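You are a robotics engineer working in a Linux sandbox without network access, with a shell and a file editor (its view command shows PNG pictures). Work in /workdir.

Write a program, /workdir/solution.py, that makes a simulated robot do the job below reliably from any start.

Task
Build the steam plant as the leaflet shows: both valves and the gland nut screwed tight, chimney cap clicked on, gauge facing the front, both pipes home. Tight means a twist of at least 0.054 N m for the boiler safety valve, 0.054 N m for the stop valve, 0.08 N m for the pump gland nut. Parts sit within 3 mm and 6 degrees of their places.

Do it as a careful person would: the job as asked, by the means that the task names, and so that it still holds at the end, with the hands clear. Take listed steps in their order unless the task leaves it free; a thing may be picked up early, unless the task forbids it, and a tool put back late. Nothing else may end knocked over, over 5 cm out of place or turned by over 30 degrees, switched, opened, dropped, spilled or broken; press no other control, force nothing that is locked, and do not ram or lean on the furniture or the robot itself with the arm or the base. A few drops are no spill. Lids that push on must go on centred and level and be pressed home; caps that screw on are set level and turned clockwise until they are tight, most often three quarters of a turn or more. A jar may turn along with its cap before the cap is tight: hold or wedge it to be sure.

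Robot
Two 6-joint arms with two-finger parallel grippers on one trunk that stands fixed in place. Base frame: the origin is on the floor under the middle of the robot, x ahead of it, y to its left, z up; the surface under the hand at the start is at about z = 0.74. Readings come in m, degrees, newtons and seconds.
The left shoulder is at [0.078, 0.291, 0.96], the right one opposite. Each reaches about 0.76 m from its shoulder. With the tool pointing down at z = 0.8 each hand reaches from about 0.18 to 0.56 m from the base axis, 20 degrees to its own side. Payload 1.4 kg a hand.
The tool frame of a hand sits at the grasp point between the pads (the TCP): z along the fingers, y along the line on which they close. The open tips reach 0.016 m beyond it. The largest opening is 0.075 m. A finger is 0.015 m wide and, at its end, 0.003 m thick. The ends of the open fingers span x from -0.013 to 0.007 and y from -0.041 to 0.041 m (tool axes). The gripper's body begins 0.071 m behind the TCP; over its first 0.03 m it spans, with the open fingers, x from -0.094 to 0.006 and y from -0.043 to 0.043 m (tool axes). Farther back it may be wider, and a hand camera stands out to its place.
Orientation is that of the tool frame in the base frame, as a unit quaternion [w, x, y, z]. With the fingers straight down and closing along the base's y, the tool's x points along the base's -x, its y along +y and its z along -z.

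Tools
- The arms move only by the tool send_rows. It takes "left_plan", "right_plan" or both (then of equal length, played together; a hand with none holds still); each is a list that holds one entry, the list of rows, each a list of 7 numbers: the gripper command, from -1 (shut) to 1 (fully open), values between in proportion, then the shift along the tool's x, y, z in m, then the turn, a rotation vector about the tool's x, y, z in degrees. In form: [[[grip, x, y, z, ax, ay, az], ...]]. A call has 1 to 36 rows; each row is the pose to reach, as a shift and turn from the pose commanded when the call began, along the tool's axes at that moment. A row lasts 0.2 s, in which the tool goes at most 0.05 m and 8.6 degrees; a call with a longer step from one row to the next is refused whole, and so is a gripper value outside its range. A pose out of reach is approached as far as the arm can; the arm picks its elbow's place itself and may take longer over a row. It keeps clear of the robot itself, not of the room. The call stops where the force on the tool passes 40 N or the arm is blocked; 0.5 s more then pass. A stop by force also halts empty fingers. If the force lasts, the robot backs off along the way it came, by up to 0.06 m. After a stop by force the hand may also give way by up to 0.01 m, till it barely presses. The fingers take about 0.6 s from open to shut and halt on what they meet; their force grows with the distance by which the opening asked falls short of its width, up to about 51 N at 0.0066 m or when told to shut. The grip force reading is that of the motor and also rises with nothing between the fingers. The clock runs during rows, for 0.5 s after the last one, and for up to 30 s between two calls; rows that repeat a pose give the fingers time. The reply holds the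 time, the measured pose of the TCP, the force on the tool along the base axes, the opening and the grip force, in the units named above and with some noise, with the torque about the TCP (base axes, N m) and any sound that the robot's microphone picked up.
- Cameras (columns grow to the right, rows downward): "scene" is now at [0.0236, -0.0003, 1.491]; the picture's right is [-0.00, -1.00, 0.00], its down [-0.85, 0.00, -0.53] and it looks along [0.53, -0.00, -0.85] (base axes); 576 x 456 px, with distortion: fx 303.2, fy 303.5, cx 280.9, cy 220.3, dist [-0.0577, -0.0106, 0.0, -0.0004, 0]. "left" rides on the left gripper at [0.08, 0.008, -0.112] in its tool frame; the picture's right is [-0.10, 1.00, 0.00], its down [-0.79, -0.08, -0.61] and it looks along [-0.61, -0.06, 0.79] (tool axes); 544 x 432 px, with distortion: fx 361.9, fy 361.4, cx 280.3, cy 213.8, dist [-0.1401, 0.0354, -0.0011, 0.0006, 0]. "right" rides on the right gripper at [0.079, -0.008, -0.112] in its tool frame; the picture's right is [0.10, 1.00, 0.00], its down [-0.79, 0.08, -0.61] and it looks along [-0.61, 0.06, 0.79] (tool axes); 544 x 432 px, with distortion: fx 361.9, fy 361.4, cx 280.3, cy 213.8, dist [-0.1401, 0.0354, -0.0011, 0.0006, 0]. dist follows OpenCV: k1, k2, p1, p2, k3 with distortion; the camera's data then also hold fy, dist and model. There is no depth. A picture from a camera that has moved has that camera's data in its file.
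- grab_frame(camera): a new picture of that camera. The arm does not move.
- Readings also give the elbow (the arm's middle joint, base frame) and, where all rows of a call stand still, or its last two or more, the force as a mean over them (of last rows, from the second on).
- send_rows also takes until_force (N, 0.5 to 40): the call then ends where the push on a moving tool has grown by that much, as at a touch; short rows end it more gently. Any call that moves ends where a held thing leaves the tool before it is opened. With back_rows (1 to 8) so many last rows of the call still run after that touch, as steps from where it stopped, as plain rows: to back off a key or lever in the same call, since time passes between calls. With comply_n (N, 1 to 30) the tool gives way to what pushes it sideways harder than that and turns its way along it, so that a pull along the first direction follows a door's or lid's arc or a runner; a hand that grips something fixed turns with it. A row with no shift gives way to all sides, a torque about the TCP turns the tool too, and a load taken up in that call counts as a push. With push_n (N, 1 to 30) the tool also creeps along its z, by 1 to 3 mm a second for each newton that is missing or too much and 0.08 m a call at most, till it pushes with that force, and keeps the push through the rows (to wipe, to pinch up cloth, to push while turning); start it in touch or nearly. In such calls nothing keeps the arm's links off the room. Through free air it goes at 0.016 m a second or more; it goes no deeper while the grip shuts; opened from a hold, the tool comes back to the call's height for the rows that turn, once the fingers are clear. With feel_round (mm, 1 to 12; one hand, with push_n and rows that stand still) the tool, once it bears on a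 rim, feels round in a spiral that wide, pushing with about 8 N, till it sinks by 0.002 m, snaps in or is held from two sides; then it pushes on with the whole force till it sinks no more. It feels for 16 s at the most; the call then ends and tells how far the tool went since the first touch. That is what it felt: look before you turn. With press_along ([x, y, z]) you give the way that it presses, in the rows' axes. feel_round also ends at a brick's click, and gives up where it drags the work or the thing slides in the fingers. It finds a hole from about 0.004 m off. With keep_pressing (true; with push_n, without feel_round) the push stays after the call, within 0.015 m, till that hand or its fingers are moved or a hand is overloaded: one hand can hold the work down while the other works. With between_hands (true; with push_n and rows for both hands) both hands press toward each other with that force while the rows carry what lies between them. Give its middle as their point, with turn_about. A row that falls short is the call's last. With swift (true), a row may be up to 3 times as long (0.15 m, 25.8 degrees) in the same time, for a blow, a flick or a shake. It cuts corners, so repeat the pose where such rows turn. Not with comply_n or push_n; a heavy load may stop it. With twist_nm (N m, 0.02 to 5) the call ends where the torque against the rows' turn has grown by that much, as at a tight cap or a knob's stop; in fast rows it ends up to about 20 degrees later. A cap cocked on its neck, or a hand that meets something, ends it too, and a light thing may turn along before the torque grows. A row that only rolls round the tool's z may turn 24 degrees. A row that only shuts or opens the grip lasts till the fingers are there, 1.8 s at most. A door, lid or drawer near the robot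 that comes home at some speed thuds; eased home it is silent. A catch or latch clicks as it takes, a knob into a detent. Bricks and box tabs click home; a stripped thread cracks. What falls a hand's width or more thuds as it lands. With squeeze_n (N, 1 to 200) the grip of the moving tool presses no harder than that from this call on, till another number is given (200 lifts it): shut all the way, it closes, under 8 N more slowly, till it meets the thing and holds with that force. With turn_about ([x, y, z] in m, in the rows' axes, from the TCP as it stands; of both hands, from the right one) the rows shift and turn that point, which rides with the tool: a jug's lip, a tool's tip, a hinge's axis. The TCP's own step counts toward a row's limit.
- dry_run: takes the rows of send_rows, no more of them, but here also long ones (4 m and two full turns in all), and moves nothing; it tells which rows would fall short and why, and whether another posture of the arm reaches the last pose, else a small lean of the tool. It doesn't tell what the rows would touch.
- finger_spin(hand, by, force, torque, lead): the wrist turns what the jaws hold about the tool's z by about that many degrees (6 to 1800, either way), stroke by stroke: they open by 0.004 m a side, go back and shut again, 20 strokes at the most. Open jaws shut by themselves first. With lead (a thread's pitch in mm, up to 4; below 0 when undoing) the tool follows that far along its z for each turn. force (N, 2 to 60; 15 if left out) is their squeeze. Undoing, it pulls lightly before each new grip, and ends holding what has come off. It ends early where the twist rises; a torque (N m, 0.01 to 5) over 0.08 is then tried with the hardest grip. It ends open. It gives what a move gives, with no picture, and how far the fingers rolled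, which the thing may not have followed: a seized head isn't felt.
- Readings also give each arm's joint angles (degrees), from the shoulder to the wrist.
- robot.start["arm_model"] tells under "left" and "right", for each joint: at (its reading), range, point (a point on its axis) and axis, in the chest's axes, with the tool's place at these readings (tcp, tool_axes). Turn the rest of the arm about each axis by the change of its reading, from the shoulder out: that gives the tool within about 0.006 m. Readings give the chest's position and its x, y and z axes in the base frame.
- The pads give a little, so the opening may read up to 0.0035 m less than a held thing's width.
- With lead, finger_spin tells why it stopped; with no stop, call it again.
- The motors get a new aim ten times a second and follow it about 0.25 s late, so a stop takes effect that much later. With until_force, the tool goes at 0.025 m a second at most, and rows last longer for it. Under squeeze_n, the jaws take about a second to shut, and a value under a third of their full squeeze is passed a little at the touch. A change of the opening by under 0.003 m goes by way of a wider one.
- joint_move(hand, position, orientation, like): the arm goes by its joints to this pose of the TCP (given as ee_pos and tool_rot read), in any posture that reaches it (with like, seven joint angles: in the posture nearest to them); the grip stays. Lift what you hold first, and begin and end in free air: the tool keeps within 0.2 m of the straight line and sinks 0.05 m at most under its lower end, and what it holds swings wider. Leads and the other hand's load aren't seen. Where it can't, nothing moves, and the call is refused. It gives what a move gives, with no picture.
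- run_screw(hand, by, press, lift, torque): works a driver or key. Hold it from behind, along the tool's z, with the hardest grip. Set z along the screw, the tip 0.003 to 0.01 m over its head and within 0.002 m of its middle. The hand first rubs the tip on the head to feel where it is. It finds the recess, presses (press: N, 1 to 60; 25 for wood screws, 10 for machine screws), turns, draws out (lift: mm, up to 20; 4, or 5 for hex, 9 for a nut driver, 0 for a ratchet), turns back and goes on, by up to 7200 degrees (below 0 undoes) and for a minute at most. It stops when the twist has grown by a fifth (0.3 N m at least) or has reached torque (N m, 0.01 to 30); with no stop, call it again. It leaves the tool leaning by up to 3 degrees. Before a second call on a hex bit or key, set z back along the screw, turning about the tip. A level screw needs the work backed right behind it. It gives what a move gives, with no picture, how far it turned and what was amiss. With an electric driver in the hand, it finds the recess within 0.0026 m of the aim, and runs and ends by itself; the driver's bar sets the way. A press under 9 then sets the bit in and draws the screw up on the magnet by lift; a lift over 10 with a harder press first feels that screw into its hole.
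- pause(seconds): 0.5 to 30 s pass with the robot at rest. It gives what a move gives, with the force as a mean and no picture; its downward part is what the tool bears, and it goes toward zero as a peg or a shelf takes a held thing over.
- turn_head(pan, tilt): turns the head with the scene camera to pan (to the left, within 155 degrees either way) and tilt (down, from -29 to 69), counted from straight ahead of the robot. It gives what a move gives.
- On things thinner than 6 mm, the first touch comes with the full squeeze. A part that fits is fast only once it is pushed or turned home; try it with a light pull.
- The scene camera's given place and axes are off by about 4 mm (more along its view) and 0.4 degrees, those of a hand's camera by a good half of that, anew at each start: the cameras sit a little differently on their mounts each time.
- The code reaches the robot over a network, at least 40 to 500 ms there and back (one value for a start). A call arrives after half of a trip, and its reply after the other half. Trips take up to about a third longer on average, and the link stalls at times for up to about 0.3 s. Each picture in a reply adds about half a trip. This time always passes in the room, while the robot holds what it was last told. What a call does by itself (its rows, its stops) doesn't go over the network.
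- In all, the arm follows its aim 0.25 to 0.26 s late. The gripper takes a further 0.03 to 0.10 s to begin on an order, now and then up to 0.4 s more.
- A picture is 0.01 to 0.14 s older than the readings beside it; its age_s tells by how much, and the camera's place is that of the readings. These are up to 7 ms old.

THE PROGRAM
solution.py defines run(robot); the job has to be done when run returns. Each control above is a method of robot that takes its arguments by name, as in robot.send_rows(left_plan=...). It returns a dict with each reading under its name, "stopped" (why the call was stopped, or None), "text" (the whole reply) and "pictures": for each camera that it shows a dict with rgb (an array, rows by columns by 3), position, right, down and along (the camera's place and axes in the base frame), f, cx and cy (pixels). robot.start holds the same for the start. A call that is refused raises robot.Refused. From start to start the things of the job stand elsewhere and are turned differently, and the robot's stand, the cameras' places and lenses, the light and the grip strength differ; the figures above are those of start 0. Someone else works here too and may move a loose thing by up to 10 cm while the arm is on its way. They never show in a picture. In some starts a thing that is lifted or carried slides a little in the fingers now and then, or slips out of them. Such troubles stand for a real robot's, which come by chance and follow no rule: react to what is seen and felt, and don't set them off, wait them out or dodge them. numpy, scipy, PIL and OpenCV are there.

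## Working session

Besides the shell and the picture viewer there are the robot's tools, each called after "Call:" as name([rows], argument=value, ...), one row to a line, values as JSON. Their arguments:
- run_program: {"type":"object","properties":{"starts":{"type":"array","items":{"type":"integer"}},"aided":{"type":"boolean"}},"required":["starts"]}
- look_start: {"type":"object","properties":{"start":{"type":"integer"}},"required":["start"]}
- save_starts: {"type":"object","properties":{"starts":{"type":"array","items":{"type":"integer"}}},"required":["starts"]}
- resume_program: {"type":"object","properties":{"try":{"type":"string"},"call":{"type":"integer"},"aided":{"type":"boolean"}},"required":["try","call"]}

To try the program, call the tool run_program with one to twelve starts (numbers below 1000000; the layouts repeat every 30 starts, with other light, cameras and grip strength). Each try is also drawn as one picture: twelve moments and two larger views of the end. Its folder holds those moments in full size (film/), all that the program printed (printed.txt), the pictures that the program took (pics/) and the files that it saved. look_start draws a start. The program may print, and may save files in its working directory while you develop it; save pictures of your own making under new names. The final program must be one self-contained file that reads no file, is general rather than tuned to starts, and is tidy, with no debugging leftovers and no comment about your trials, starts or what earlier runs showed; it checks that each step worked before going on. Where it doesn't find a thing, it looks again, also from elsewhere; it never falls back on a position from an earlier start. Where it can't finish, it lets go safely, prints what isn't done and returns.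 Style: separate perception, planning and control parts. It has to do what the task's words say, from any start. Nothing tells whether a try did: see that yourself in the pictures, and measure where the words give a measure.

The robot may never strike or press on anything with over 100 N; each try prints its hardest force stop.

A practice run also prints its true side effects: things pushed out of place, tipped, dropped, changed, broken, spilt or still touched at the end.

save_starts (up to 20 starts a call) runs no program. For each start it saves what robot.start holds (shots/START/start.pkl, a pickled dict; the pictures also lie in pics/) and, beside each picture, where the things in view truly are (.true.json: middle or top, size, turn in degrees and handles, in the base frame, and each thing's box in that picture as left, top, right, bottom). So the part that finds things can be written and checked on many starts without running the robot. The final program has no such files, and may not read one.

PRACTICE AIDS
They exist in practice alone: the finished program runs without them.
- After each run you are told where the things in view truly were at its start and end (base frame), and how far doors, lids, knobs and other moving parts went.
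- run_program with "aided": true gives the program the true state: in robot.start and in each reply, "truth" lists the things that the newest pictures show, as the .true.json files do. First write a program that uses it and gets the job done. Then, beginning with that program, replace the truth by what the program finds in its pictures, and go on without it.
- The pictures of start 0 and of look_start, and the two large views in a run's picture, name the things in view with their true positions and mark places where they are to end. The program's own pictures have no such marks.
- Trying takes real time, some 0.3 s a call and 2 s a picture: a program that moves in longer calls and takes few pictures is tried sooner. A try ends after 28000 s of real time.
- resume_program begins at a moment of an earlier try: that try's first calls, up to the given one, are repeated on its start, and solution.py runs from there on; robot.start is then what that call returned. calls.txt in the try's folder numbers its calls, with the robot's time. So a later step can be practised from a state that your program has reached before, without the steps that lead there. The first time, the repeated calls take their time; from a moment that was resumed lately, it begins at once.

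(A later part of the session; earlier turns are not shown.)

View /tmp/a.png

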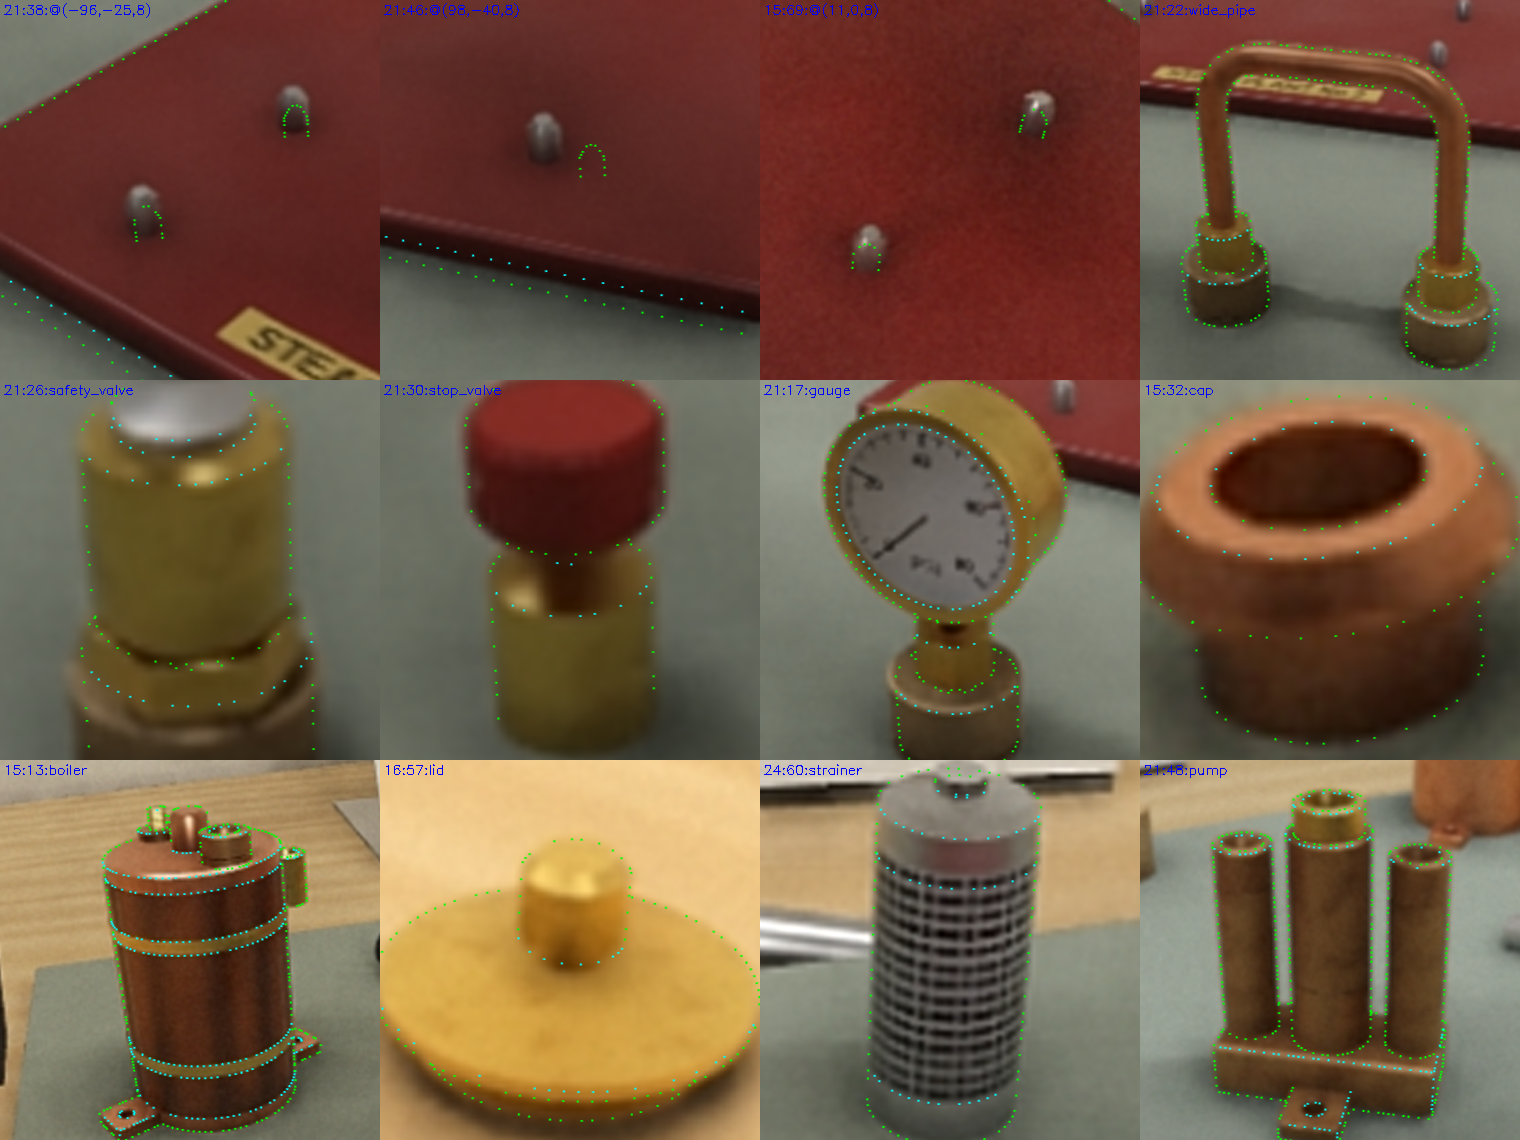

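```bash
cd /workdir; ls; wc -l src/*.py dev/*.py; ls runs
```

```text
dev
pics
runs
shots
solution.py
src
start0
  121 src/00_geometry.py
  184 src/10_shape.py
  178 src/12_parts.py
   30 src/14_hand_shape.py
  268 src/20_fit.py
  781 dev/S.py
    6 dev/build.py
   19 dev/crops.py
   73 dev/dl.py
   35 dev/kin.py
   44 dev/reg.py
   14 dev/show.py
   12 dev/tab.py
   69 dev/tune.py
   25 dev/viz.py
 1859 total
002_start1
004_start0
005_start12
005_start25
005_start9
006_start9
007_start9
008_start15
008_start16
008_start21
008_start24
009_start0
009_start16
```

```bash
cd /workdir; cat src/00_geometry.py src/10_shape.py
```

```text
"""Builds the model steam plant with two arms.

Perception fits solid models of the parts to the edges in the pictures.
Planning searches grasps, regrasps and clear paths with a model of the arms.
Control servos a held part onto its seat, watched by both hand cameras.
"""
import itertools
from dataclasses import dataclass, field

import cv2
import numpy as np
from scipy.spatial import ConvexHull, cKDTree
from scipy.spatial.transform import Rotation

cv2.setNumThreads(1)

# =============================================================================
# Geometry
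# =============================================================================

MM = 1e-3
DEG = np.pi / 180
X_AXIS, Y_AXIS, UP = np.eye(3)


def unit(v):
    v = np.asarray(v, float)
    return v / np.maximum(np.linalg.norm(v, axis=-1, keepdims=True), 1e-12)


def cross(a, b):
    a, b = np.asarray(a), np.asarray(b)
    return np.stack([a[..., 1] * b[..., 2] - a[..., 2] * b[..., 1],
                     a[..., 2] * b[..., 0] - a[..., 0] * b[..., 2],
                     a[..., 0] * b[..., 1] - a[..., 1] * b[..., 0]], -1)


def dot(a, b):
    return np.einsum("...i,...i->...", a, b)


def rotation(vector):
    return cv2.Rodrigues(np.asarray(vector, float))[0]


def rotation_vector(matrix):
    return Rotation.from_matrix(matrix).as_rotvec()


def pose(rot=None, at=(0, 0, 0)):
    out = np.eye(4)
    if rot is not None:
        out[:3, :3] = rot
    out[:3, 3] = at
    return out


def shift(x=0.0, y=0.0, z=0.0):
    return pose(at=(x, y, z))


def turn(axis, angle, about=(0, 0, 0)):
    rot = rotation(np.asarray(axis, float) * angle)
    return pose(rot, about - rot @ np.asarray(about, float))


def inverse(frame):
    rot = frame[:3, :3].T
    return pose(rot, -rot @ frame[:3, 3])


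def carry(frame, points):
    return np.asarray(points) @ frame[:3, :3].T + frame[:3, 3]


def twist_to_pose(twist):
    return pose(rotation(twist[3:]), twist[:3])


def twist_between(a, b):
    """The shift and turn that lead from pose a to pose b, in a's axes."""
    step = inverse(a) @ b
    return np.r_[step[:3, 3], rotation_vector(step[:3, :3])]


def blend(a, b, share):
    return a @ twist_to_pose(twist_between(a, b) * share)


def angle_between(a, b):
    return np.arccos(np.clip(dot(unit(a), unit(b)), -1, 1))


def align(a, b):
    """The least rotation that takes direction a to direction b."""
    axis = cross(a, b)
    if np.linalg.norm(axis) < 1e-9:
        axis = basis(a)[:, 0]
    return rotation(unit(axis) * angle_between(a, b))


def basis(z):
    z = unit(z)
    x = X_AXIS if abs(z[0]) < 0.9 else Y_AXIS
    x = unit(x - z * (x @ z))
    return np.stack([x, cross(z, x), z], 1)


def heading(vector):
    return np.arctan2(vector[1], vector[0])


def wrap(angle):
    return (angle + np.pi) % (2 * np.pi) - np.pi


def tool_rotation(yaw, pitch, roll=0.0):
    """Fingers down, then leant by pitch toward the heading yaw, then rolled."""
    return (rotation(UP * yaw) @ rotation(-Y_AXIS * pitch) @ np.diag([-1.0, 1.0, -1.0])
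            @ rotation(UP * roll))


# =============================================================================
# Solid models
# =============================================================================

EDGE_STEP = 1.2 * MM
SKIN_STEP = 2.5 * MM
CREASE_WEIGHT = 0.5


def midpoints(length, step, most=60):
    count = int(np.clip(round(length / step), 1, most))
    return (np.arange(count) + 0.5) / count


class Shape:
    """A solid of turned and convex pieces, given in mm, sampled for seeing and touching."""

    def __init__(self, edge_step=EDGE_STEP, skin_step=SKIN_STEP):
        self.edge_step, self.skin_step = edge_step, skin_step
        self.blocks = []
        self._cones, self._edges, self._limbs, self._skin = [], [], [], []

    def turned(self, material, profile, at=(0, 0, 0), axis=UP, crease=CREASE_WEIGHT):
        """A body of revolution; the (radius, height) profile runs counter-clockwise."""
        profile, origin, axes = np.array(profile, float) * MM, np.array(at) * MM, basis(axis)
        runs = np.diff(profile, axis=0)
        normals = unit(np.stack([runs[:, 1], -runs[:, 0]], 1))

        def ring(radius, step):
            angle = 2 * np.pi * midpoints(max(2 * np.pi * radius, 8 * step), step, 90)
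            return np.outer(np.cos(angle), axes[:, 0]) + np.outer(np.sin(angle), axes[:, 1])

        for (r0, z0), (r1, z1), (nr, nz) in zip(profile, profile[1:], normals):
            if abs(z1 - z0) < 1e-5:
                z1 = z0 + 1e-5
            self._cones.append(np.r_[origin + axes[:, 2] * z0, axes[:, 2], z1 - z0, r0, r1])
            length = np.hypot(r1 - r0, z1 - z0)
            for share in midpoints(length, self.skin_step):
                r, z = r0 + (r1 - r0) * share, z0 + (z1 - z0) * share
                out = ring(r, self.skin_step)
                self._add_skin(origin + out * r + axes[:, 2] * z, out * nr + axes[:, 2] * nz,
                               material)
            if nr > 0.3:
                for share in midpoints(length, self.edge_step):
                    r, z = r0 + (r1 - r0) * share, z0 + (z1 - z0) * share
                    self._limbs.append(np.r_[origin + axes[:, 2] * z, axes[:, 2], r, nr, nz])
        for i, (r, z) in enumerate(profile):
            if r > 0:
                before, after = normals[max(i - 1, 0)], normals[min(i, len(normals) - 1)]
                sharp = before @ after < 0.65 or i in (0, len(profile) - 1)
                out = ring(r, self.edge_step)
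                self._add_edge(origin + out * r + axes[:, 2] * z, cross(axes[:, 2], out),
                               out * before[0] + axes[:, 2] * before[1],
                               out * after[0] + axes[:, 2] * after[1], crease * sharp)
        return self

    def rod(self, material, radius, low, high, **place):
        return self.turned(material, [(0, low), (radius, low), (radius, high), (0, high)], **place)

    def tube(self, material, radius, bore, low, high, floor=None, **place):
        """A rod bored from the top, down to its floor or right through."""
        wall = [(radius, low), (radius, high), (bore, high)]
        if floor is None:
            return self.turned(material, [(bore, low)] + wall + [(bore, low)], **place)
        return self.turned(material, [(0, low)] + wall + [(bore, floor), (0, floor)], **place)

    def bent(self, material, radius, path):
        for a, b in zip(path, path[1:]):
            run = np.subtract(b, a)
            self.turned(material, [(radius, 0), (radius, np.linalg.norm(run))], at=a,
                        axis=unit(run), crease=0)
        return self

    def convex(self, material, corners, crease=CREASE_WEIGHT):
        corners = np.array(corners, float) * MM
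        hull = ConvexHull(corners)
        self.blocks.append((np.unique(hull.equations.round(6), axis=0), corners))
        for i, (face, others) in enumerate(zip(hull.simplices, hull.neighbors)):
            normal = hull.equations[i, :3]
            a, b, c = corners[face]
            u, v = np.meshgrid(midpoints(np.linalg.norm(b - a), self.skin_step, 120),
                               midpoints(np.linalg.norm(c - a), self.skin_step, 120))
            keep = u + v <= 1
            inside = a + np.outer(u[keep], b - a) + np.outer(v[keep], c - a)
            self._add_skin(np.vstack([inside, a, b, c]), normal, material)
            for k, j in enumerate(others):
                other = hull.equations[j, :3]
                if j > i and normal @ other < 0.9999:
                    p, q = corners[np.sort(np.delete(face, k))]
                    share = midpoints(np.linalg.norm(q - p), self.edge_step, 120)
                    self._add_edge(p + np.outer(share, q - p), unit(q - p), normal, other,
                                   crease * (normal @ other < 0.3))
        return self

    def box(self, material, x, y, z, **look):
        return self.convex(material, list(itertools.product(x, y, z)), **look)

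    def mark(self, radius, at, axis=UP, weight=CREASE_WEIGHT):
        """A circle drawn on the surface, such as the rim of a small hole."""
        axes = basis(axis)
        angle = 2 * np.pi * midpoints(2 * np.pi * radius * MM, self.edge_step * 0.8)
        out = np.outer(np.cos(angle), axes[:, 0]) + np.outer(np.sin(angle), axes[:, 1])
        self._add_edge((at + out * radius) * MM, cross(axes[:, 2], out), axes[:, 2], axes[:, 2],
                       weight)
        return self

    def _add_edge(self, points, tangent, before, after, crease):
        columns = [np.broadcast_to(v, points.shape) for v in (points, tangent, before, after)]
        self._edges.append(np.c_[np.hstack(columns), np.full(len(points), crease)])

    def _add_skin(self, points, normal, material):
        self._skin.append(np.c_[points, np.broadcast_to(normal, points.shape),
                                np.full(len(points), material)])

    def done(self):
        self.cones = np.array(self._cones).reshape(-1, 9)
        self.limbs = np.array(self._limbs).reshape(-1, 9)
        self.edges = np.vstack(self._edges)
        skin = np.vstack(self._skin)
        self.skin, self.skin_normal, self.material = skin[:, :3], skin[:, 3:6], skin[:, 6].astype(int)
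        every = np.vstack([self.skin, self.edges[:, :3]])
        self.hull = every[ConvexHull(every).vertices]
        self.low, self.high = every.min(0), every.max(0)
        self.middle = (self.low + self.high) / 2
        self.radius = np.linalg.norm(every - self.middle, axis=1).max()
        return self

    def outline(self, eye):
        """Edges that face an eye: points, tangents, outward normals, weights, silhouette flags."""
        points, tangent = self.edges[:, :3], self.edges[:, 3:6]
        before, after = self.edges[:, 6:9], self.edges[:, 9:12]
        sight = eye - points
        front_a, front_b = dot(before, sight) > 0, dot(after, sight) > 0
        rim = front_a ^ front_b
        weight = np.where(rim, 1.0, self.edges[:, 12] * front_a)
        groups = [(points, tangent, unit(before + after), weight, rim)]
        if len(self.limbs):
            centre, axis = self.limbs[:, :3], self.limbs[:, 3:6]
            radius, nr, nz = self.limbs[:, 6:].T
            height = dot(eye - centre, axis)
            flat = eye - centre - axis * height[:, None]
            cosine = (nr * radius - nz * height) / (nr * np.linalg.norm(flat, axis=1) + 1e-9)
            sine = np.sqrt(np.maximum(1 - cosine ** 2, 0))
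            flat = unit(flat)
            for side in (1, -1):
                out = flat * cosine[:, None] + cross(axis, flat) * (side * sine)[:, None]
                groups.append((centre + out * radius[:, None],
                               axis * nr[:, None] - out * nz[:, None],
                               out * nr[:, None] + axis * nz[:, None],
                               1.0 * (sine > 0.05), np.ones(len(sine), bool)))
        return [np.concatenate(column) for column in zip(*groups)]

    def hides(self, points, eye):
        """Which of the points the solid hides from an eye (all in its own frame)."""
        hidden = np.zeros(len(points), bool)
        ray = points - eye
        reach = np.clip(ray @ (self.middle - eye) / dot(ray, ray), 0, 1)
        near = np.linalg.norm(eye + ray * reach[:, None] - self.middle, axis=1) < self.radius
        if not near.any():
            return hidden
        ray = ray[near]
        hit = np.zeros(len(ray), bool)
        for planes, _ in self.blocks:
            rate = ray @ planes[:, :3].T
            when = -(planes[:, :3] @ eye + planes[:, 3]) / np.where(abs(rate) < 1e-12, 1e-12, rate)
            enter = np.where(rate < 0, when, 0).max(1)
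            hit |= enter < np.where(rate >= 0, when, 1).min(1).clip(max=1)
        if len(self.cones):
            offset, axis = eye - self.cones[:, :3], self.cones[:, 3:6]
            length, r0, r1 = self.cones[:, 6:].T
            slope, z0, rise = (r1 - r0) / length, dot(offset, axis), ray @ axis.T
            r = r0 + slope * z0
            a = dot(ray, ray)[:, None] - rise ** 2 * (1 + slope ** 2)
            b = ray @ offset.T - rise * (z0 + r * slope)
            square = b * b - a * (dot(offset, offset) - z0 ** 2 - r ** 2)
            root = np.sqrt(np.maximum(square, 0))
            for sign in (1, -1):
                when = (sign * root - b) / np.where(abs(a) < 1e-15, 1e-15, a)
                share = (z0 + rise * when) / length
                hit |= ((square > 0) & (when > 0) & (when < 1) & (share >= 0) & (share <= 1)).any(1)
        hidden[near] = hit
        return hidden
```

```bash
cd /workdir; cat src/12_parts.py src/14_hand_shape.py
```

```text
# Each part's frame: z up from its lowest face, x to the plant's right, y to its back.

(BRASS, COPPER, BRONZE, LAGGING, BLACK, STEEL, MESH, WHITE, RED, ENAMEL, WOOD, MAT,
 TABLE) = range(13)


def add_lugs(shape, material, hole, reach, low, high, half_width, bore):
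    for side in (1, -1):
        shape.box(material, (-half_width, half_width), (side * (reach - 17), side * reach),
                  (low, high))
        if bore:
            shape.mark(bore, (0, side * hole, high), weight=1.0)


def add_pin(shape, x, y, z, radius=2.0, height=6.0):
    shape.turned(STEEL, [(radius, 0), (radius, height - 2), (radius / 2, height), (0, height)],
                 at=(x, y, z), crease=0)


def board_shape(half_x=360, half_y=150, top=9):
    return Shape(6 * MM, 15 * MM).box(MAT, (-half_x, half_x), (-half_y, half_y), (0, top)).done()


def bedplate_shape(half_x=140, half_y=55, top=4.4, boiler_x=-95.5, pump_x=11, tank_x=98.7, y0=0.9,
                   boiler_pin=36.1, pump_pin=19.3, tank_pin=32.6):
    shape = Shape(3 * MM, 5 * MM).box(ENAMEL, (-half_x, half_x), (-half_y, half_y), (0, top))
    shape.edge_step, shape.skin_step = 0.8 * MM, SKIN_STEP
    add_pin(shape, boiler_x, y0, top)
    for x, y in (boiler_x, boiler_pin), (pump_x, pump_pin), (tank_x, tank_pin):
        add_pin(shape, x, y0 + y, top)
        add_pin(shape, x, y0 - y, top)
    return shape.done()


def holder_shape(radius=9.1, bore=4.1, top=11.3):
    return Shape().tube(WOOD, radius, bore, 0, top, floor=3).done()


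def burner_shape(radius=16.9, face=14.8, top=17.4):
    shape = Shape().turned(BRASS, [(0, 0), (radius, 0), (radius, top), (face, top)])
    return shape.turned(WHITE, [(face, top), (0, top)], crease=0).done()


def firebox_shape(radius=28.1, bore=24.9, top=44.9, hole=36.5, reach=42.5, lug=5, half_width=6.8):
    shape = Shape().tube(BLACK, radius, bore, 0, top, crease=0.3)
    add_lugs(shape, BLACK, hole, reach, 0, lug, half_width, 0)
    add_lugs(shape, BLACK, hole, reach, top - lug, top, half_width, 0)
    for side in (1, -1):
        add_pin(shape, 0, side * hole, top)
    return shape.done()


def boiler_shape(radius=28, foot=5.1, band_a=20.5, band_b=62.7, band=4.4, rim=81.9, shoulder=86.8, crown=87.6,
                 hole=36, reach=42.7, lug=4.4, half_width=7.1, spigot=6, spigot_top=99.8,
                 bush_x=-19.5, bush=7.3, bush_top=96.3, stud_x=19.5, stud=2.9, stud_top=97.5, boss=6.9,
                 boss_top=90.8, cup=6.6, cup_bore=4.7, pipe_x=37.8, pipe_low=0.1, pipe_top=15.9,
                 gauge_y=-36.8, gauge_low=59.8, gauge_top=77):
    shape = Shape().turned(COPPER, [(0, 0), (radius, 0), (radius, foot)], crease=0.3)
    heights = [foot, band_a, band_a + band, band_b, band_b + band, rim]
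    for i, (low, high) in enumerate(zip(heights, heights[1:])):
        shape.turned(BRASS if i % 2 else LAGGING, [(radius, low), (radius, high)], crease=i % 2)
    shape.turned(COPPER, [(radius, rim), (radius, shoulder), (spigot, crown),
                          (spigot, spigot_top - 1.5), (spigot - 1.5, spigot_top), (0, spigot_top)])
    add_lugs(shape, COPPER, hole, reach, 0, lug, half_width, 2.6)
    shape.tube(BRONZE, bush, 4.5, shoulder, bush_top, floor=crown, at=(bush_x, 0, 0))
    shape.rod(BRONZE, boss, shoulder, boss_top, at=(stud_x, 0, 0))
    shape.rod(BRASS, stud, boss_top, stud_top, at=(stud_x, 0, 0))
    shape.tube(BRASS, cup, cup_bore, pipe_low, pipe_top, floor=pipe_low + 6, at=(pipe_x, 0, 0))
    shape.tube(BRASS, cup, cup_bore, gauge_low, gauge_top, floor=gauge_low + 6, at=(0, gauge_y, 0))
    return shape.done()


def safety_valve_shape(thread=2.3, seat=11.7, nut=7.7, nut_top=13.1, body=7.8, body_top=27.5, cap=5.4,
                       top=30.9):
    shape = Shape().turned(BRASS, [(0, 0), (thread - 1, 0), (thread, 1), (thread, seat), (nut, seat),
                                   (nut, nut_top), (body, nut_top + 0.5), (body, body_top),
                                   (cap, body_top + 1)])
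    return shape.turned(STEEL, [(cap, body_top + 1), (cap, top - 1), (0, top)]).done()


def stop_valve_shape(body=6.6, body_top=14.6, stem=1.9, wheel=7.8, wheel_low=20.5, top=29.7):
    shape = Shape().turned(BRASS, [(0, 0), (body, 0), (body, body_top), (stem, body_top + 2)])
    shape.turned(COPPER, [(stem, body_top + 2), (stem, wheel_low)], crease=0)
    return shape.turned(RED, [(0, wheel_low), (wheel - 1, wheel_low), (wheel, wheel_low + 1),
                              (wheel, top - 1), (wheel - 1, top), (0, top)]).done()


def add_union(shape, x, tip, seat, nut, nut_top):
    shape.turned(BRASS, [(0, 0), (tip - 1.2, 0), (tip, 2), (tip, seat), (nut, seat), (nut, nut_top),
                         (0, nut_top)], at=(x, 0, 0), crease=0.3)


def gauge_shape(tip=3.2, seat=10.6, nut=5.8, nut_top=18.1, stem=2.3, centre=39.3, case=14.8, bezel=15.9,
                dial=13.8, front=7, back=6.5):
    shape = Shape()
    add_union(shape, 0, tip, seat, nut, nut_top)
    shape.turned(COPPER, [(stem, nut_top), (stem, centre - case)], crease=0)
    place = dict(at=(0, 0, centre), axis=-Y_AXIS)
    shape.turned(BRASS, [(0, -back), (case, -back), (case, front - 3), (bezel, front - 2),
                         (bezel, front), (dial, front)], **place)
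    return shape.turned(WHITE, [(dial, front), (0, front)], crease=0.5, **place).done()


def chimney_shape(radius=9, shoulder=66.5, spigot=7.3, top=74.7):
    return Shape().turned(BLACK, [(6.4, 12), (6.4, 0), (radius, 0), (radius, shoulder),
                                  (spigot, shoulder), (spigot, top - 1.5), (spigot - 1.5, top),
                                  (0, top)], crease=0.2).done()


def cap_shape(skirt=10.4, flare=9.5, brim=13.9, brim_low=11.1, brim_high=11.8, crown=11.6, bore=7.7, top=16):
    return Shape().turned(COPPER, [(bore, 0), (skirt, 0), (skirt, flare), (brim, brim_low),
                                   (brim, brim_high), (crown, top), (bore, top), (bore, 0)]).done()


def pump_shape(half_x=26.4, half_y=11.4, base=13.4, hole=19, reach=25.8, lug=4.5, half_width=6.9, barrel=9.5,
               barrel_top=65.6, neck=7.8, neck_bore=5.8, top=72.5, column=6.7, column_x=20,
               column_top=61.5, column_bore=4.8):
    shape = Shape().box(BRONZE, (-half_x, half_x), (-half_y, half_y), (0, base))
    add_lugs(shape, BRONZE, hole, reach, 0, lug, half_width, 2.6)
    shape.rod(BRONZE, barrel, base, barrel_top)
    shape.tube(BRASS, neck, neck_bore, barrel_top, top, floor=barrel_top + 1)
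    for side in (1, -1):
        shape.tube(BRONZE, column, column_bore, base, column_top, floor=column_top - 10,
                   at=(side * column_x, 0, 0))
    return shape.done()


def tank_shape(radius=24.8, bore=22.6, top=57.9, hole=32.1, reach=38.7, lug=5, half_width=6.7, column=6.7,
               column_x=-32.9, column_low=0.2, column_top=61.8, column_bore=4.6):
    shape = Shape().tube(COPPER, radius, bore, 0, top, floor=3)
    add_lugs(shape, COPPER, hole, reach, 0, lug, half_width, 2.6)
    return shape.tube(BRASS, column, column_bore, column_low, column_top, floor=column_top - 10,
                      at=(column_x, 0, 0)).done()


def strainer_shape(radius=9, foot=5.9, head=34.2, shoulder=40.2, knob=2.9, neck=42.2, top=42.5):
    shape = Shape().turned(STEEL, [(5, 6), (5, 0), (radius, 0), (radius, foot)], crease=0.2)
    shape.turned(MESH, [(radius, foot), (radius, head)], crease=0)
    return shape.turned(STEEL, [(radius, head), (radius, shoulder), (knob, neck), (knob, top),
                                (0, top)], crease=0.2).done()


def nut_shape(radius=11.7, bore=6.4, top=15.8):
    return Shape().tube(BRASS, radius, bore, 0, top).done()


def lid_shape(plug=19, seat=7.3, radius=25.1, rim=8.7, knob=6.9, neck=15.5, top=26.8):
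    return Shape().turned(BRASS, [(0, 0), (plug, 0), (plug, seat), (radius, seat), (radius, rim),
                                  (knob, neck), (knob, top - 1.5), (knob - 1.5, top),
                                  (0, top)]).done()


def ram_shape(rod=4.5, neck=65, waist=8, knob=12, knob_low=70, knob_high=78, brow=8.5, brow_z=84,
              top=86):
    shape = Shape().turned(STEEL, [(0, 0), (rod, 0), (rod, neck)])
    return shape.turned(BLACK, [(0, neck), (waist, neck), (knob, knob_low), (knob, knob_high),
                                (brow, brow_z), (0, top)], crease=0).done()


def pipe_shape(half_span, top, tip=2.8, seat=9, nut=5.2, nut_top=17, radius=3, bend=11):
    shape = Shape()
    arc = [(half_span - bend + bend * np.cos(a), 0, top - radius - bend + bend * np.sin(a))
           for a in np.linspace(0, np.pi / 2, 5)]
    leg = [(half_span, 0, nut_top)] + arc
    shape.bent(COPPER, radius, leg + [(-x, y, z) for x, y, z in leg[::-1]])
    for side in (1, -1):
        add_union(shape, side * half_span, tip, seat, nut, nut_top)
    return shape.done()


def wide_pipe_shape(half_span=24.1, top=60, bend=11.9, radius=2.9, nut=5.8, nut_top=17.6):
    return pipe_shape(half_span, top, bend=bend, radius=radius, nut=nut, nut_top=nut_top)


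def narrow_pipe_shape(half_span=17.1, top=47.9, bend=11.9, radius=2.9, nut=5.8, nut_top=17.6):
    return pipe_shape(half_span, top, bend=bend, radius=radius, nut=nut, nut_top=nut_top)


# The gripper in its tool frame; a finger's y counts outward from its pad.

def finger_shape(side, tip=15.7, tip_back=-4, tip_thick=2, front=6.5, waist=-12, waist_thick=6.5,
                 heel=-55, heel_back=-62, heel_thick=24, recess=2.5, root=-63):
    def section(z, inner, outer):
        back = tip_back + (heel_back - tip_back) * (z - tip) / (heel - tip)
        return [(x, side * y, z) for x in (back, front) for y in (inner, outer)]

    def line(z, z0, y0, z1, y1):
        return y0 + (y1 - y0) * (z - z0) / (z1 - z0)

    shape = Shape(1.5 * MM, 4 * MM)
    shape.convex(BLACK, section(tip, 0, tip_thick) + section(
        waist - 4, 0, line(waist - 4, tip, tip_thick, waist, waist_thick)), crease=0)
    shape.convex(BLACK, section(waist + 4, 0.3, line(waist + 4, waist, waist_thick, heel, heel_thick))
                 + section(heel, recess, heel_thick) + section(root, recess, heel_thick), crease=0)
    return shape.done()


def slider_shape(side):
    return Shape(5 * MM, 6 * MM).box(BLACK, (-94, 7), (-37 * side, 24 * side), (-73, -63)).done()


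def palm_shape():
    shape = Shape(5 * MM, 6 * MM).box(BLACK, (-94, 7), (-43, 43), (-101, -71))
    shape.convex(BLACK, [(-44 + 36 * np.cos(a), 36 * np.sin(a), z) for z in (-101, -200)
                         for a in np.arange(8) * np.pi / 4])
    return shape.done()
```

```bash
cd /workdir; cat src/20_fit.py
```

```text
# =============================================================================
# Perception: fitting poses to picture edges
# =============================================================================

def information(position, angle):
    """Inverse covariance of a pose from standard deviations, single or by axis."""
    spread = np.r_[np.broadcast_to(position, 3), np.broadcast_to(angle, 3)]
    return np.diag(spread ** -2.0)


class Frame:
    """A pose relative to a parent frame. With a prior it is free to move in a fit."""

    def __init__(self, local, parent=None):
        self.local, self.parent = np.array(local), parent
        self.prior = self.info = None

    @property
    def world(self):
        return self.local if self.parent is None else self.parent.world @ self.local

    def chain(self):
        return [self] + (self.parent.chain() if self.parent else [])

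    def loosen(self, info, prior=None):
        self.prior, self.info = (self.local.copy() if prior is None else prior), info
        return self


class Body(Frame):
    def __init__(self, name, shape, local, parent=None):
        super().__init__(local, parent)
        self.name, self.shape = name, shape

    @property
    def middle(self):
        return carry(self.world, self.shape.middle)


class View(Frame):
    """A picture with the pose of its camera (x right, y down, z along the view)."""

    def __init__(self, picture, local, parent=None):
        super().__init__(local, parent)
        self.image = cv2.GaussianBlur(np.float32(picture["rgb"]), (0, 0), 0.6)
        self.size = np.array(self.image.shape[1::-1])
        self.focal = np.array([picture["f"], picture.get("fy", picture["f"])])
        self.centre = np.array([picture["cx"], picture["cy"]])
        self.lens = np.array(picture.get("dist", np.zeros(5)), float)
        self.grain = np.median(abs(np.diff(self.image[::3], axis=1))) * 1.5 + 0.3
        self.screens = []
        self._edge_maps = {}

    def pixels(self, points):
        """Picture positions of points given in the camera's frame."""
        flat = points[..., :2] / np.maximum(points[..., 2:], 1e-3)
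        x, y = flat[..., 0], flat[..., 1]
        k1, k2, p1, p2, _ = self.lens
        r2 = np.minimum(x * x + y * y, 2.0)
        gain = 1 + r2 * (k1 + k2 * r2)
        bent = np.stack([x * gain + 2 * p1 * x * y + p2 * (r2 + 2 * x * x),
                         y * gain + 2 * p2 * x * y + p1 * (r2 + 2 * y * y)], -1)
        return bent * self.focal + self.centre

    def project(self, points):
        return self.pixels(carry(inverse(self.world), points))

    def rays(self, pixels):
        matrix = np.array([[self.focal[0], 0, self.centre[0]], [0, self.focal[1], self.centre[1]],
                           [0, 0, 1]])
        flat = cv2.undistortPoints(np.float64(pixels).reshape(-1, 1, 2), matrix, self.lens)[:, 0]
        return unit(np.c_[flat, np.ones(len(flat))]) @ self.world[:3, :3].T

    def on_level(self, pixels, height):
        eye, rays = self.world[:3, 3], self.rays(pixels)
        return eye + rays * ((height - eye[2]) / np.minimum(rays[:, 2], -1e-3))[:, None]

    def contains(self, pixels, margin=3):
        return ((pixels > margin) & (pixels < self.size - 1 - margin)).all(-1)

    def sample(self, pixels):
        grid = np.float32(pixels).reshape(-1, pixels.shape[-2], 2)
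        values = cv2.remap(self.image, grid, None, cv2.INTER_LINEAR, borderMode=cv2.BORDER_REPLICATE)
        return values.reshape(pixels.shape[:-1] + (3,))

    def edge_maps(self, blur):
        """For each of a few directions, how near a picture edge across that direction lies."""
        if blur not in self._edge_maps:
            colour = self.image @ COLOUR_AXES
            dx, dy = (cv2.Sobel(colour, cv2.CV_32F, *d) / 8 for d in ((1, 0), (0, 1)))
            xx, yy, xy = dot(dx, dx), dot(dy, dy), dot(dx, dy)
            angle, size = 0.5 * np.arctan2(2 * xy, xx - yy), np.sqrt(xx + yy)
            ratio = size / (2.0 * self.grain + 0.035 * colour[..., 0])
            crest = (size / (cv2.dilate(size, np.ones((3, 3))) + 1e-6)) ** 4
            strength = crest * ratio ** 3 / (1 + ratio ** 3)
            maps = []
            for direction in np.arange(DIRECTIONS) * np.pi / DIRECTIONS:
                layer = np.float32(strength * np.cos(angle - direction) ** 10)
                near = np.minimum(cv2.GaussianBlur(layer, (0, 0), blur) * 1.6 * blur, 1)
                maps.append(near - 0.6 * cv2.blur(near, (int(8 * blur) + 1,) * 2))
            self._edge_maps[blur] = np.pad(np.float32(maps), [(0, 0)] + [(MAP_MARGIN,) * 2] * 2)
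        return self._edge_maps[blur]

    def sees(self, points, bodies):
        """Which world points are in the picture and hidden by none of the bodies."""
        local = carry(inverse(self.world), points)
        seen = (local[:, 2] > 0.03) & self.contains(self.pixels(local))
        for body in list(bodies) + self.screens:
            if not seen.any():
                break
            to_body = inverse(body.world)
            index = np.flatnonzero(seen)
            seen[index] = ~body.shape.hides(carry(to_body, points[index]),
                                            carry(to_body, self.world[:3, 3]))
        return seen


COLOUR_AXES = np.float32([[0.33, 0.34, 0.33], [0.9, -0.9, 0], [0.4, 0.4, -0.8]]).T
PROFILE_STEP = 0.5
DIRECTIONS = 8
MAP_MARGIN = 80


class Outline:
    """The visible edges of one body in one view, and their matches in the picture."""

    def __init__(self, view, body, others=(), spacing=2.0):
        self.view, self.body = view, body
        world = body.world
        eye = carry(inverse(world), view.world[:3, 3])
        points, tangent, normal, weight, rim = body.shape.outline(eye)
        index = np.flatnonzero(weight > 0)
        cell = np.c_[view.project(carry(world, points[index])) // spacing,
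                     np.linalg.norm(points[index] - eye, axis=1) // (4 * MM)].astype(np.int64)
        order = np.argsort(-weight[index], kind="stable")
        keys = (cell @ [1 << 40, 1 << 20, 1])[order]
        index = index[order[np.unique(keys, return_index=True)[1]]]
        probes = points[index] + 0.25 * MM * normal[index] + MM * unit(eye - points[index])
        self.index = index[view.sees(carry(world, probes), {body, *others})]
        self.points, self.tangent = points[self.index], tangent[self.index]
        self.normal, self.weight, self.rim = normal[self.index], weight[self.index], rim[self.index]

    def __len__(self):
        return len(self.points)

    def place(self):
        """Projects the edges: their pixels and the directions across them, outward."""
        to_camera = inverse(self.view.world) @ self.body.world
        self.camera_points = carry(to_camera, self.points)
        self.pixels = self.view.pixels(self.camera_points)
        along, out = (self.view.pixels(self.camera_points + 1e-4 * v @ to_camera[:3, :3].T)
                      - self.pixels for v in (self.tangent, self.normal))
        self.along = unit(along)
        self.across = self.along[:, ::-1] * [1, -1]
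        self.across *= np.where(dot(self.across, out) < 0, -1, 1)[:, None]

    def search(self, reach):
        """Finds the edges in the picture within reach of each model edge, with their strength."""
        self.place()
        steps = np.arange(-reach - 2, reach + 2.01, PROFILE_STEP)
        line = self.pixels[:, None] + self.across[:, None] * steps[:, None]
        colour = sum(self.view.sample(line + side * self.along[:, None]) for side in (-1, 0, 1)) / 3
        colour = colour @ COLOUR_AXES
        change = np.linalg.norm(colour[:, 3:] - colour[:, :-3], axis=2) / 1.5
        light = (colour[:, 3:, 0] + colour[:, :-3, 0]) / 2
        left, mid, right = change[:, :-2], change[:, 1:-1], change[:, 2:]
        peak = (mid > left) & (mid >= right)
        centre = (steps[3:] + steps[:-3])[1:-1] / 2
        self.offsets = centre + PROFILE_STEP * 0.5 * (left - right) / np.minimum(
            left - 2 * mid + right, -1e-6) * peak
        ratio = mid / (2.0 * self.view.grain + 0.035 * light[:, 1:-1])
        self.strength = peak * ratio ** 3 / (1 + ratio ** 3) * (1 + 0.25 * np.log1p(ratio))
        self.anchor, self.direction = self.pixels, self.across

    def match(self, spread):
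        """Soft assignment: the miss of each edge in pixels, and how much it counts."""
        self.place()
        miss = self.offsets - dot(self.pixels - self.anchor, self.direction)[:, None]
        chance = self.strength * np.exp(-0.5 * (miss / spread) ** 2)
        total = chance.sum(1) + 1e-9
        mean = (chance * miss).sum(1) / total
        scatter = np.maximum((chance * miss ** 2).sum(1) / total - mean ** 2, 0)
        return mean, self.weight * total / (total + 0.2) / (1 + 2 * scatter / spread ** 2)

    def gradient(self):
        """How each edge's pixel offset changes as its point moves in the world."""
        point = self.camera_points
        flat = point[:, :2] / point[:, 2:]
        r2 = dot(flat, flat)[:, None]
        k1, k2 = self.view.lens[:2]
        across = self.direction * self.view.focal
        across = (across * (1 + r2 * (k1 + k2 * r2))
                  + 2 * (k1 + 2 * k2 * r2) * flat * dot(flat, across)[:, None])
        return (np.c_[across, -dot(across, flat)] / point[:, 2:]) @ self.view.world[:3, :3].T

    def slide(self, reach, blur):
        """Summed edge evidence for every shift of the whole outline by up to reach pixels."""
        self.place()
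        maps, side = self.view.edge_maps(blur), 2 * reach + 1
        bins = np.round(np.arctan2(self.across[:, 1], self.across[:, 0]) / np.pi * DIRECTIONS)
        corners = np.round(self.pixels.clip(0, self.view.size - 1)).astype(int) + MAP_MARGIN - reach
        score = np.zeros((side, side), np.float32)
        for (u, v), layer, weight in zip(corners, bins.astype(int) % DIRECTIONS, self.weight):
            score += maps[layer, v:v + side, u:u + side] * np.float32(weight)
        return score

    def support(self, spread=0.9):
        """The share of the edges that the picture bears out."""
        if len(self) < 5:
            return 0.0
        self.search(2)
        found = np.minimum(self.strength, 1) * np.exp(-0.5 * (self.offsets / spread) ** 2)
        return float(np.average(found.max(1), weights=self.weight ** 2))


EDGE_NOISE = 1.2


def normal_equations(outlines, free, spread):
    count = 6 * len(free)
    matrix, vector = np.zeros((count, count)), np.zeros(count)
    for outline in outlines:
        miss, weight = outline.match(spread)
        gradient, world = outline.gradient(), carry(outline.body.world, outline.points)
        jacobian = np.zeros((len(miss), count))
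        moved, watching = outline.body.chain(), outline.view.chain()
        for i, frame in enumerate(free):
            sign = (frame in moved) - (frame in watching)
            if sign:
                place = frame.world
                local = gradient @ place[:3, :3]
                jacobian[:, 6 * i:6 * i + 6] = sign * np.c_[
                    local, cross(carry(inverse(place), world), local)]
        weighted = jacobian.T * (weight / (EDGE_NOISE ** 2 + spread ** 2))
        matrix += weighted @ jacobian
        vector += weighted @ miss
    for i, frame in enumerate(free):
        block = slice(6 * i, 6 * i + 6)
        matrix[block, block] += frame.info
        vector[block] -= frame.info @ twist_between(frame.prior, frame.local)
    return matrix, vector


def fit(pairs, free, others=(), spreads=(4, 2, 1, 0.7), rounds=4):
    """Moves the free frames till the bodies' edges meet the pictures' edges.

    Returns the outlines by (view, body) and each free frame's covariance."""
    matrix, outlines = np.eye(6 * len(free)), {}
    for stage, spread in enumerate(spreads):
        if stage in (0, len(spreads) - 2):
            outlines = {pair: Outline(*pair, others) for pair in pairs}
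        seen = [outline for outline in outlines.values() if len(outline) > 4]
        for outline in seen:
            outline.search(np.ceil(2.5 * spread + 1))
        for _ in range(rounds):
            matrix, vector = normal_equations(seen, free, spread)
            step = np.linalg.solve(matrix, vector).reshape(-1, 6)
            for frame, twist in zip(free, step):
                frame.local = frame.local @ twist_to_pose(1.3 * twist)
    covariance = np.linalg.inv(matrix)
    return outlines, [covariance[6 * i:6 * i + 6, 6 * i:6 * i + 6] for i in range(len(free))]



def best_shift(score):
    row, column = np.unravel_index(score.argmax(), score.shape)
    return np.array([column, row]) - len(score) // 2
```

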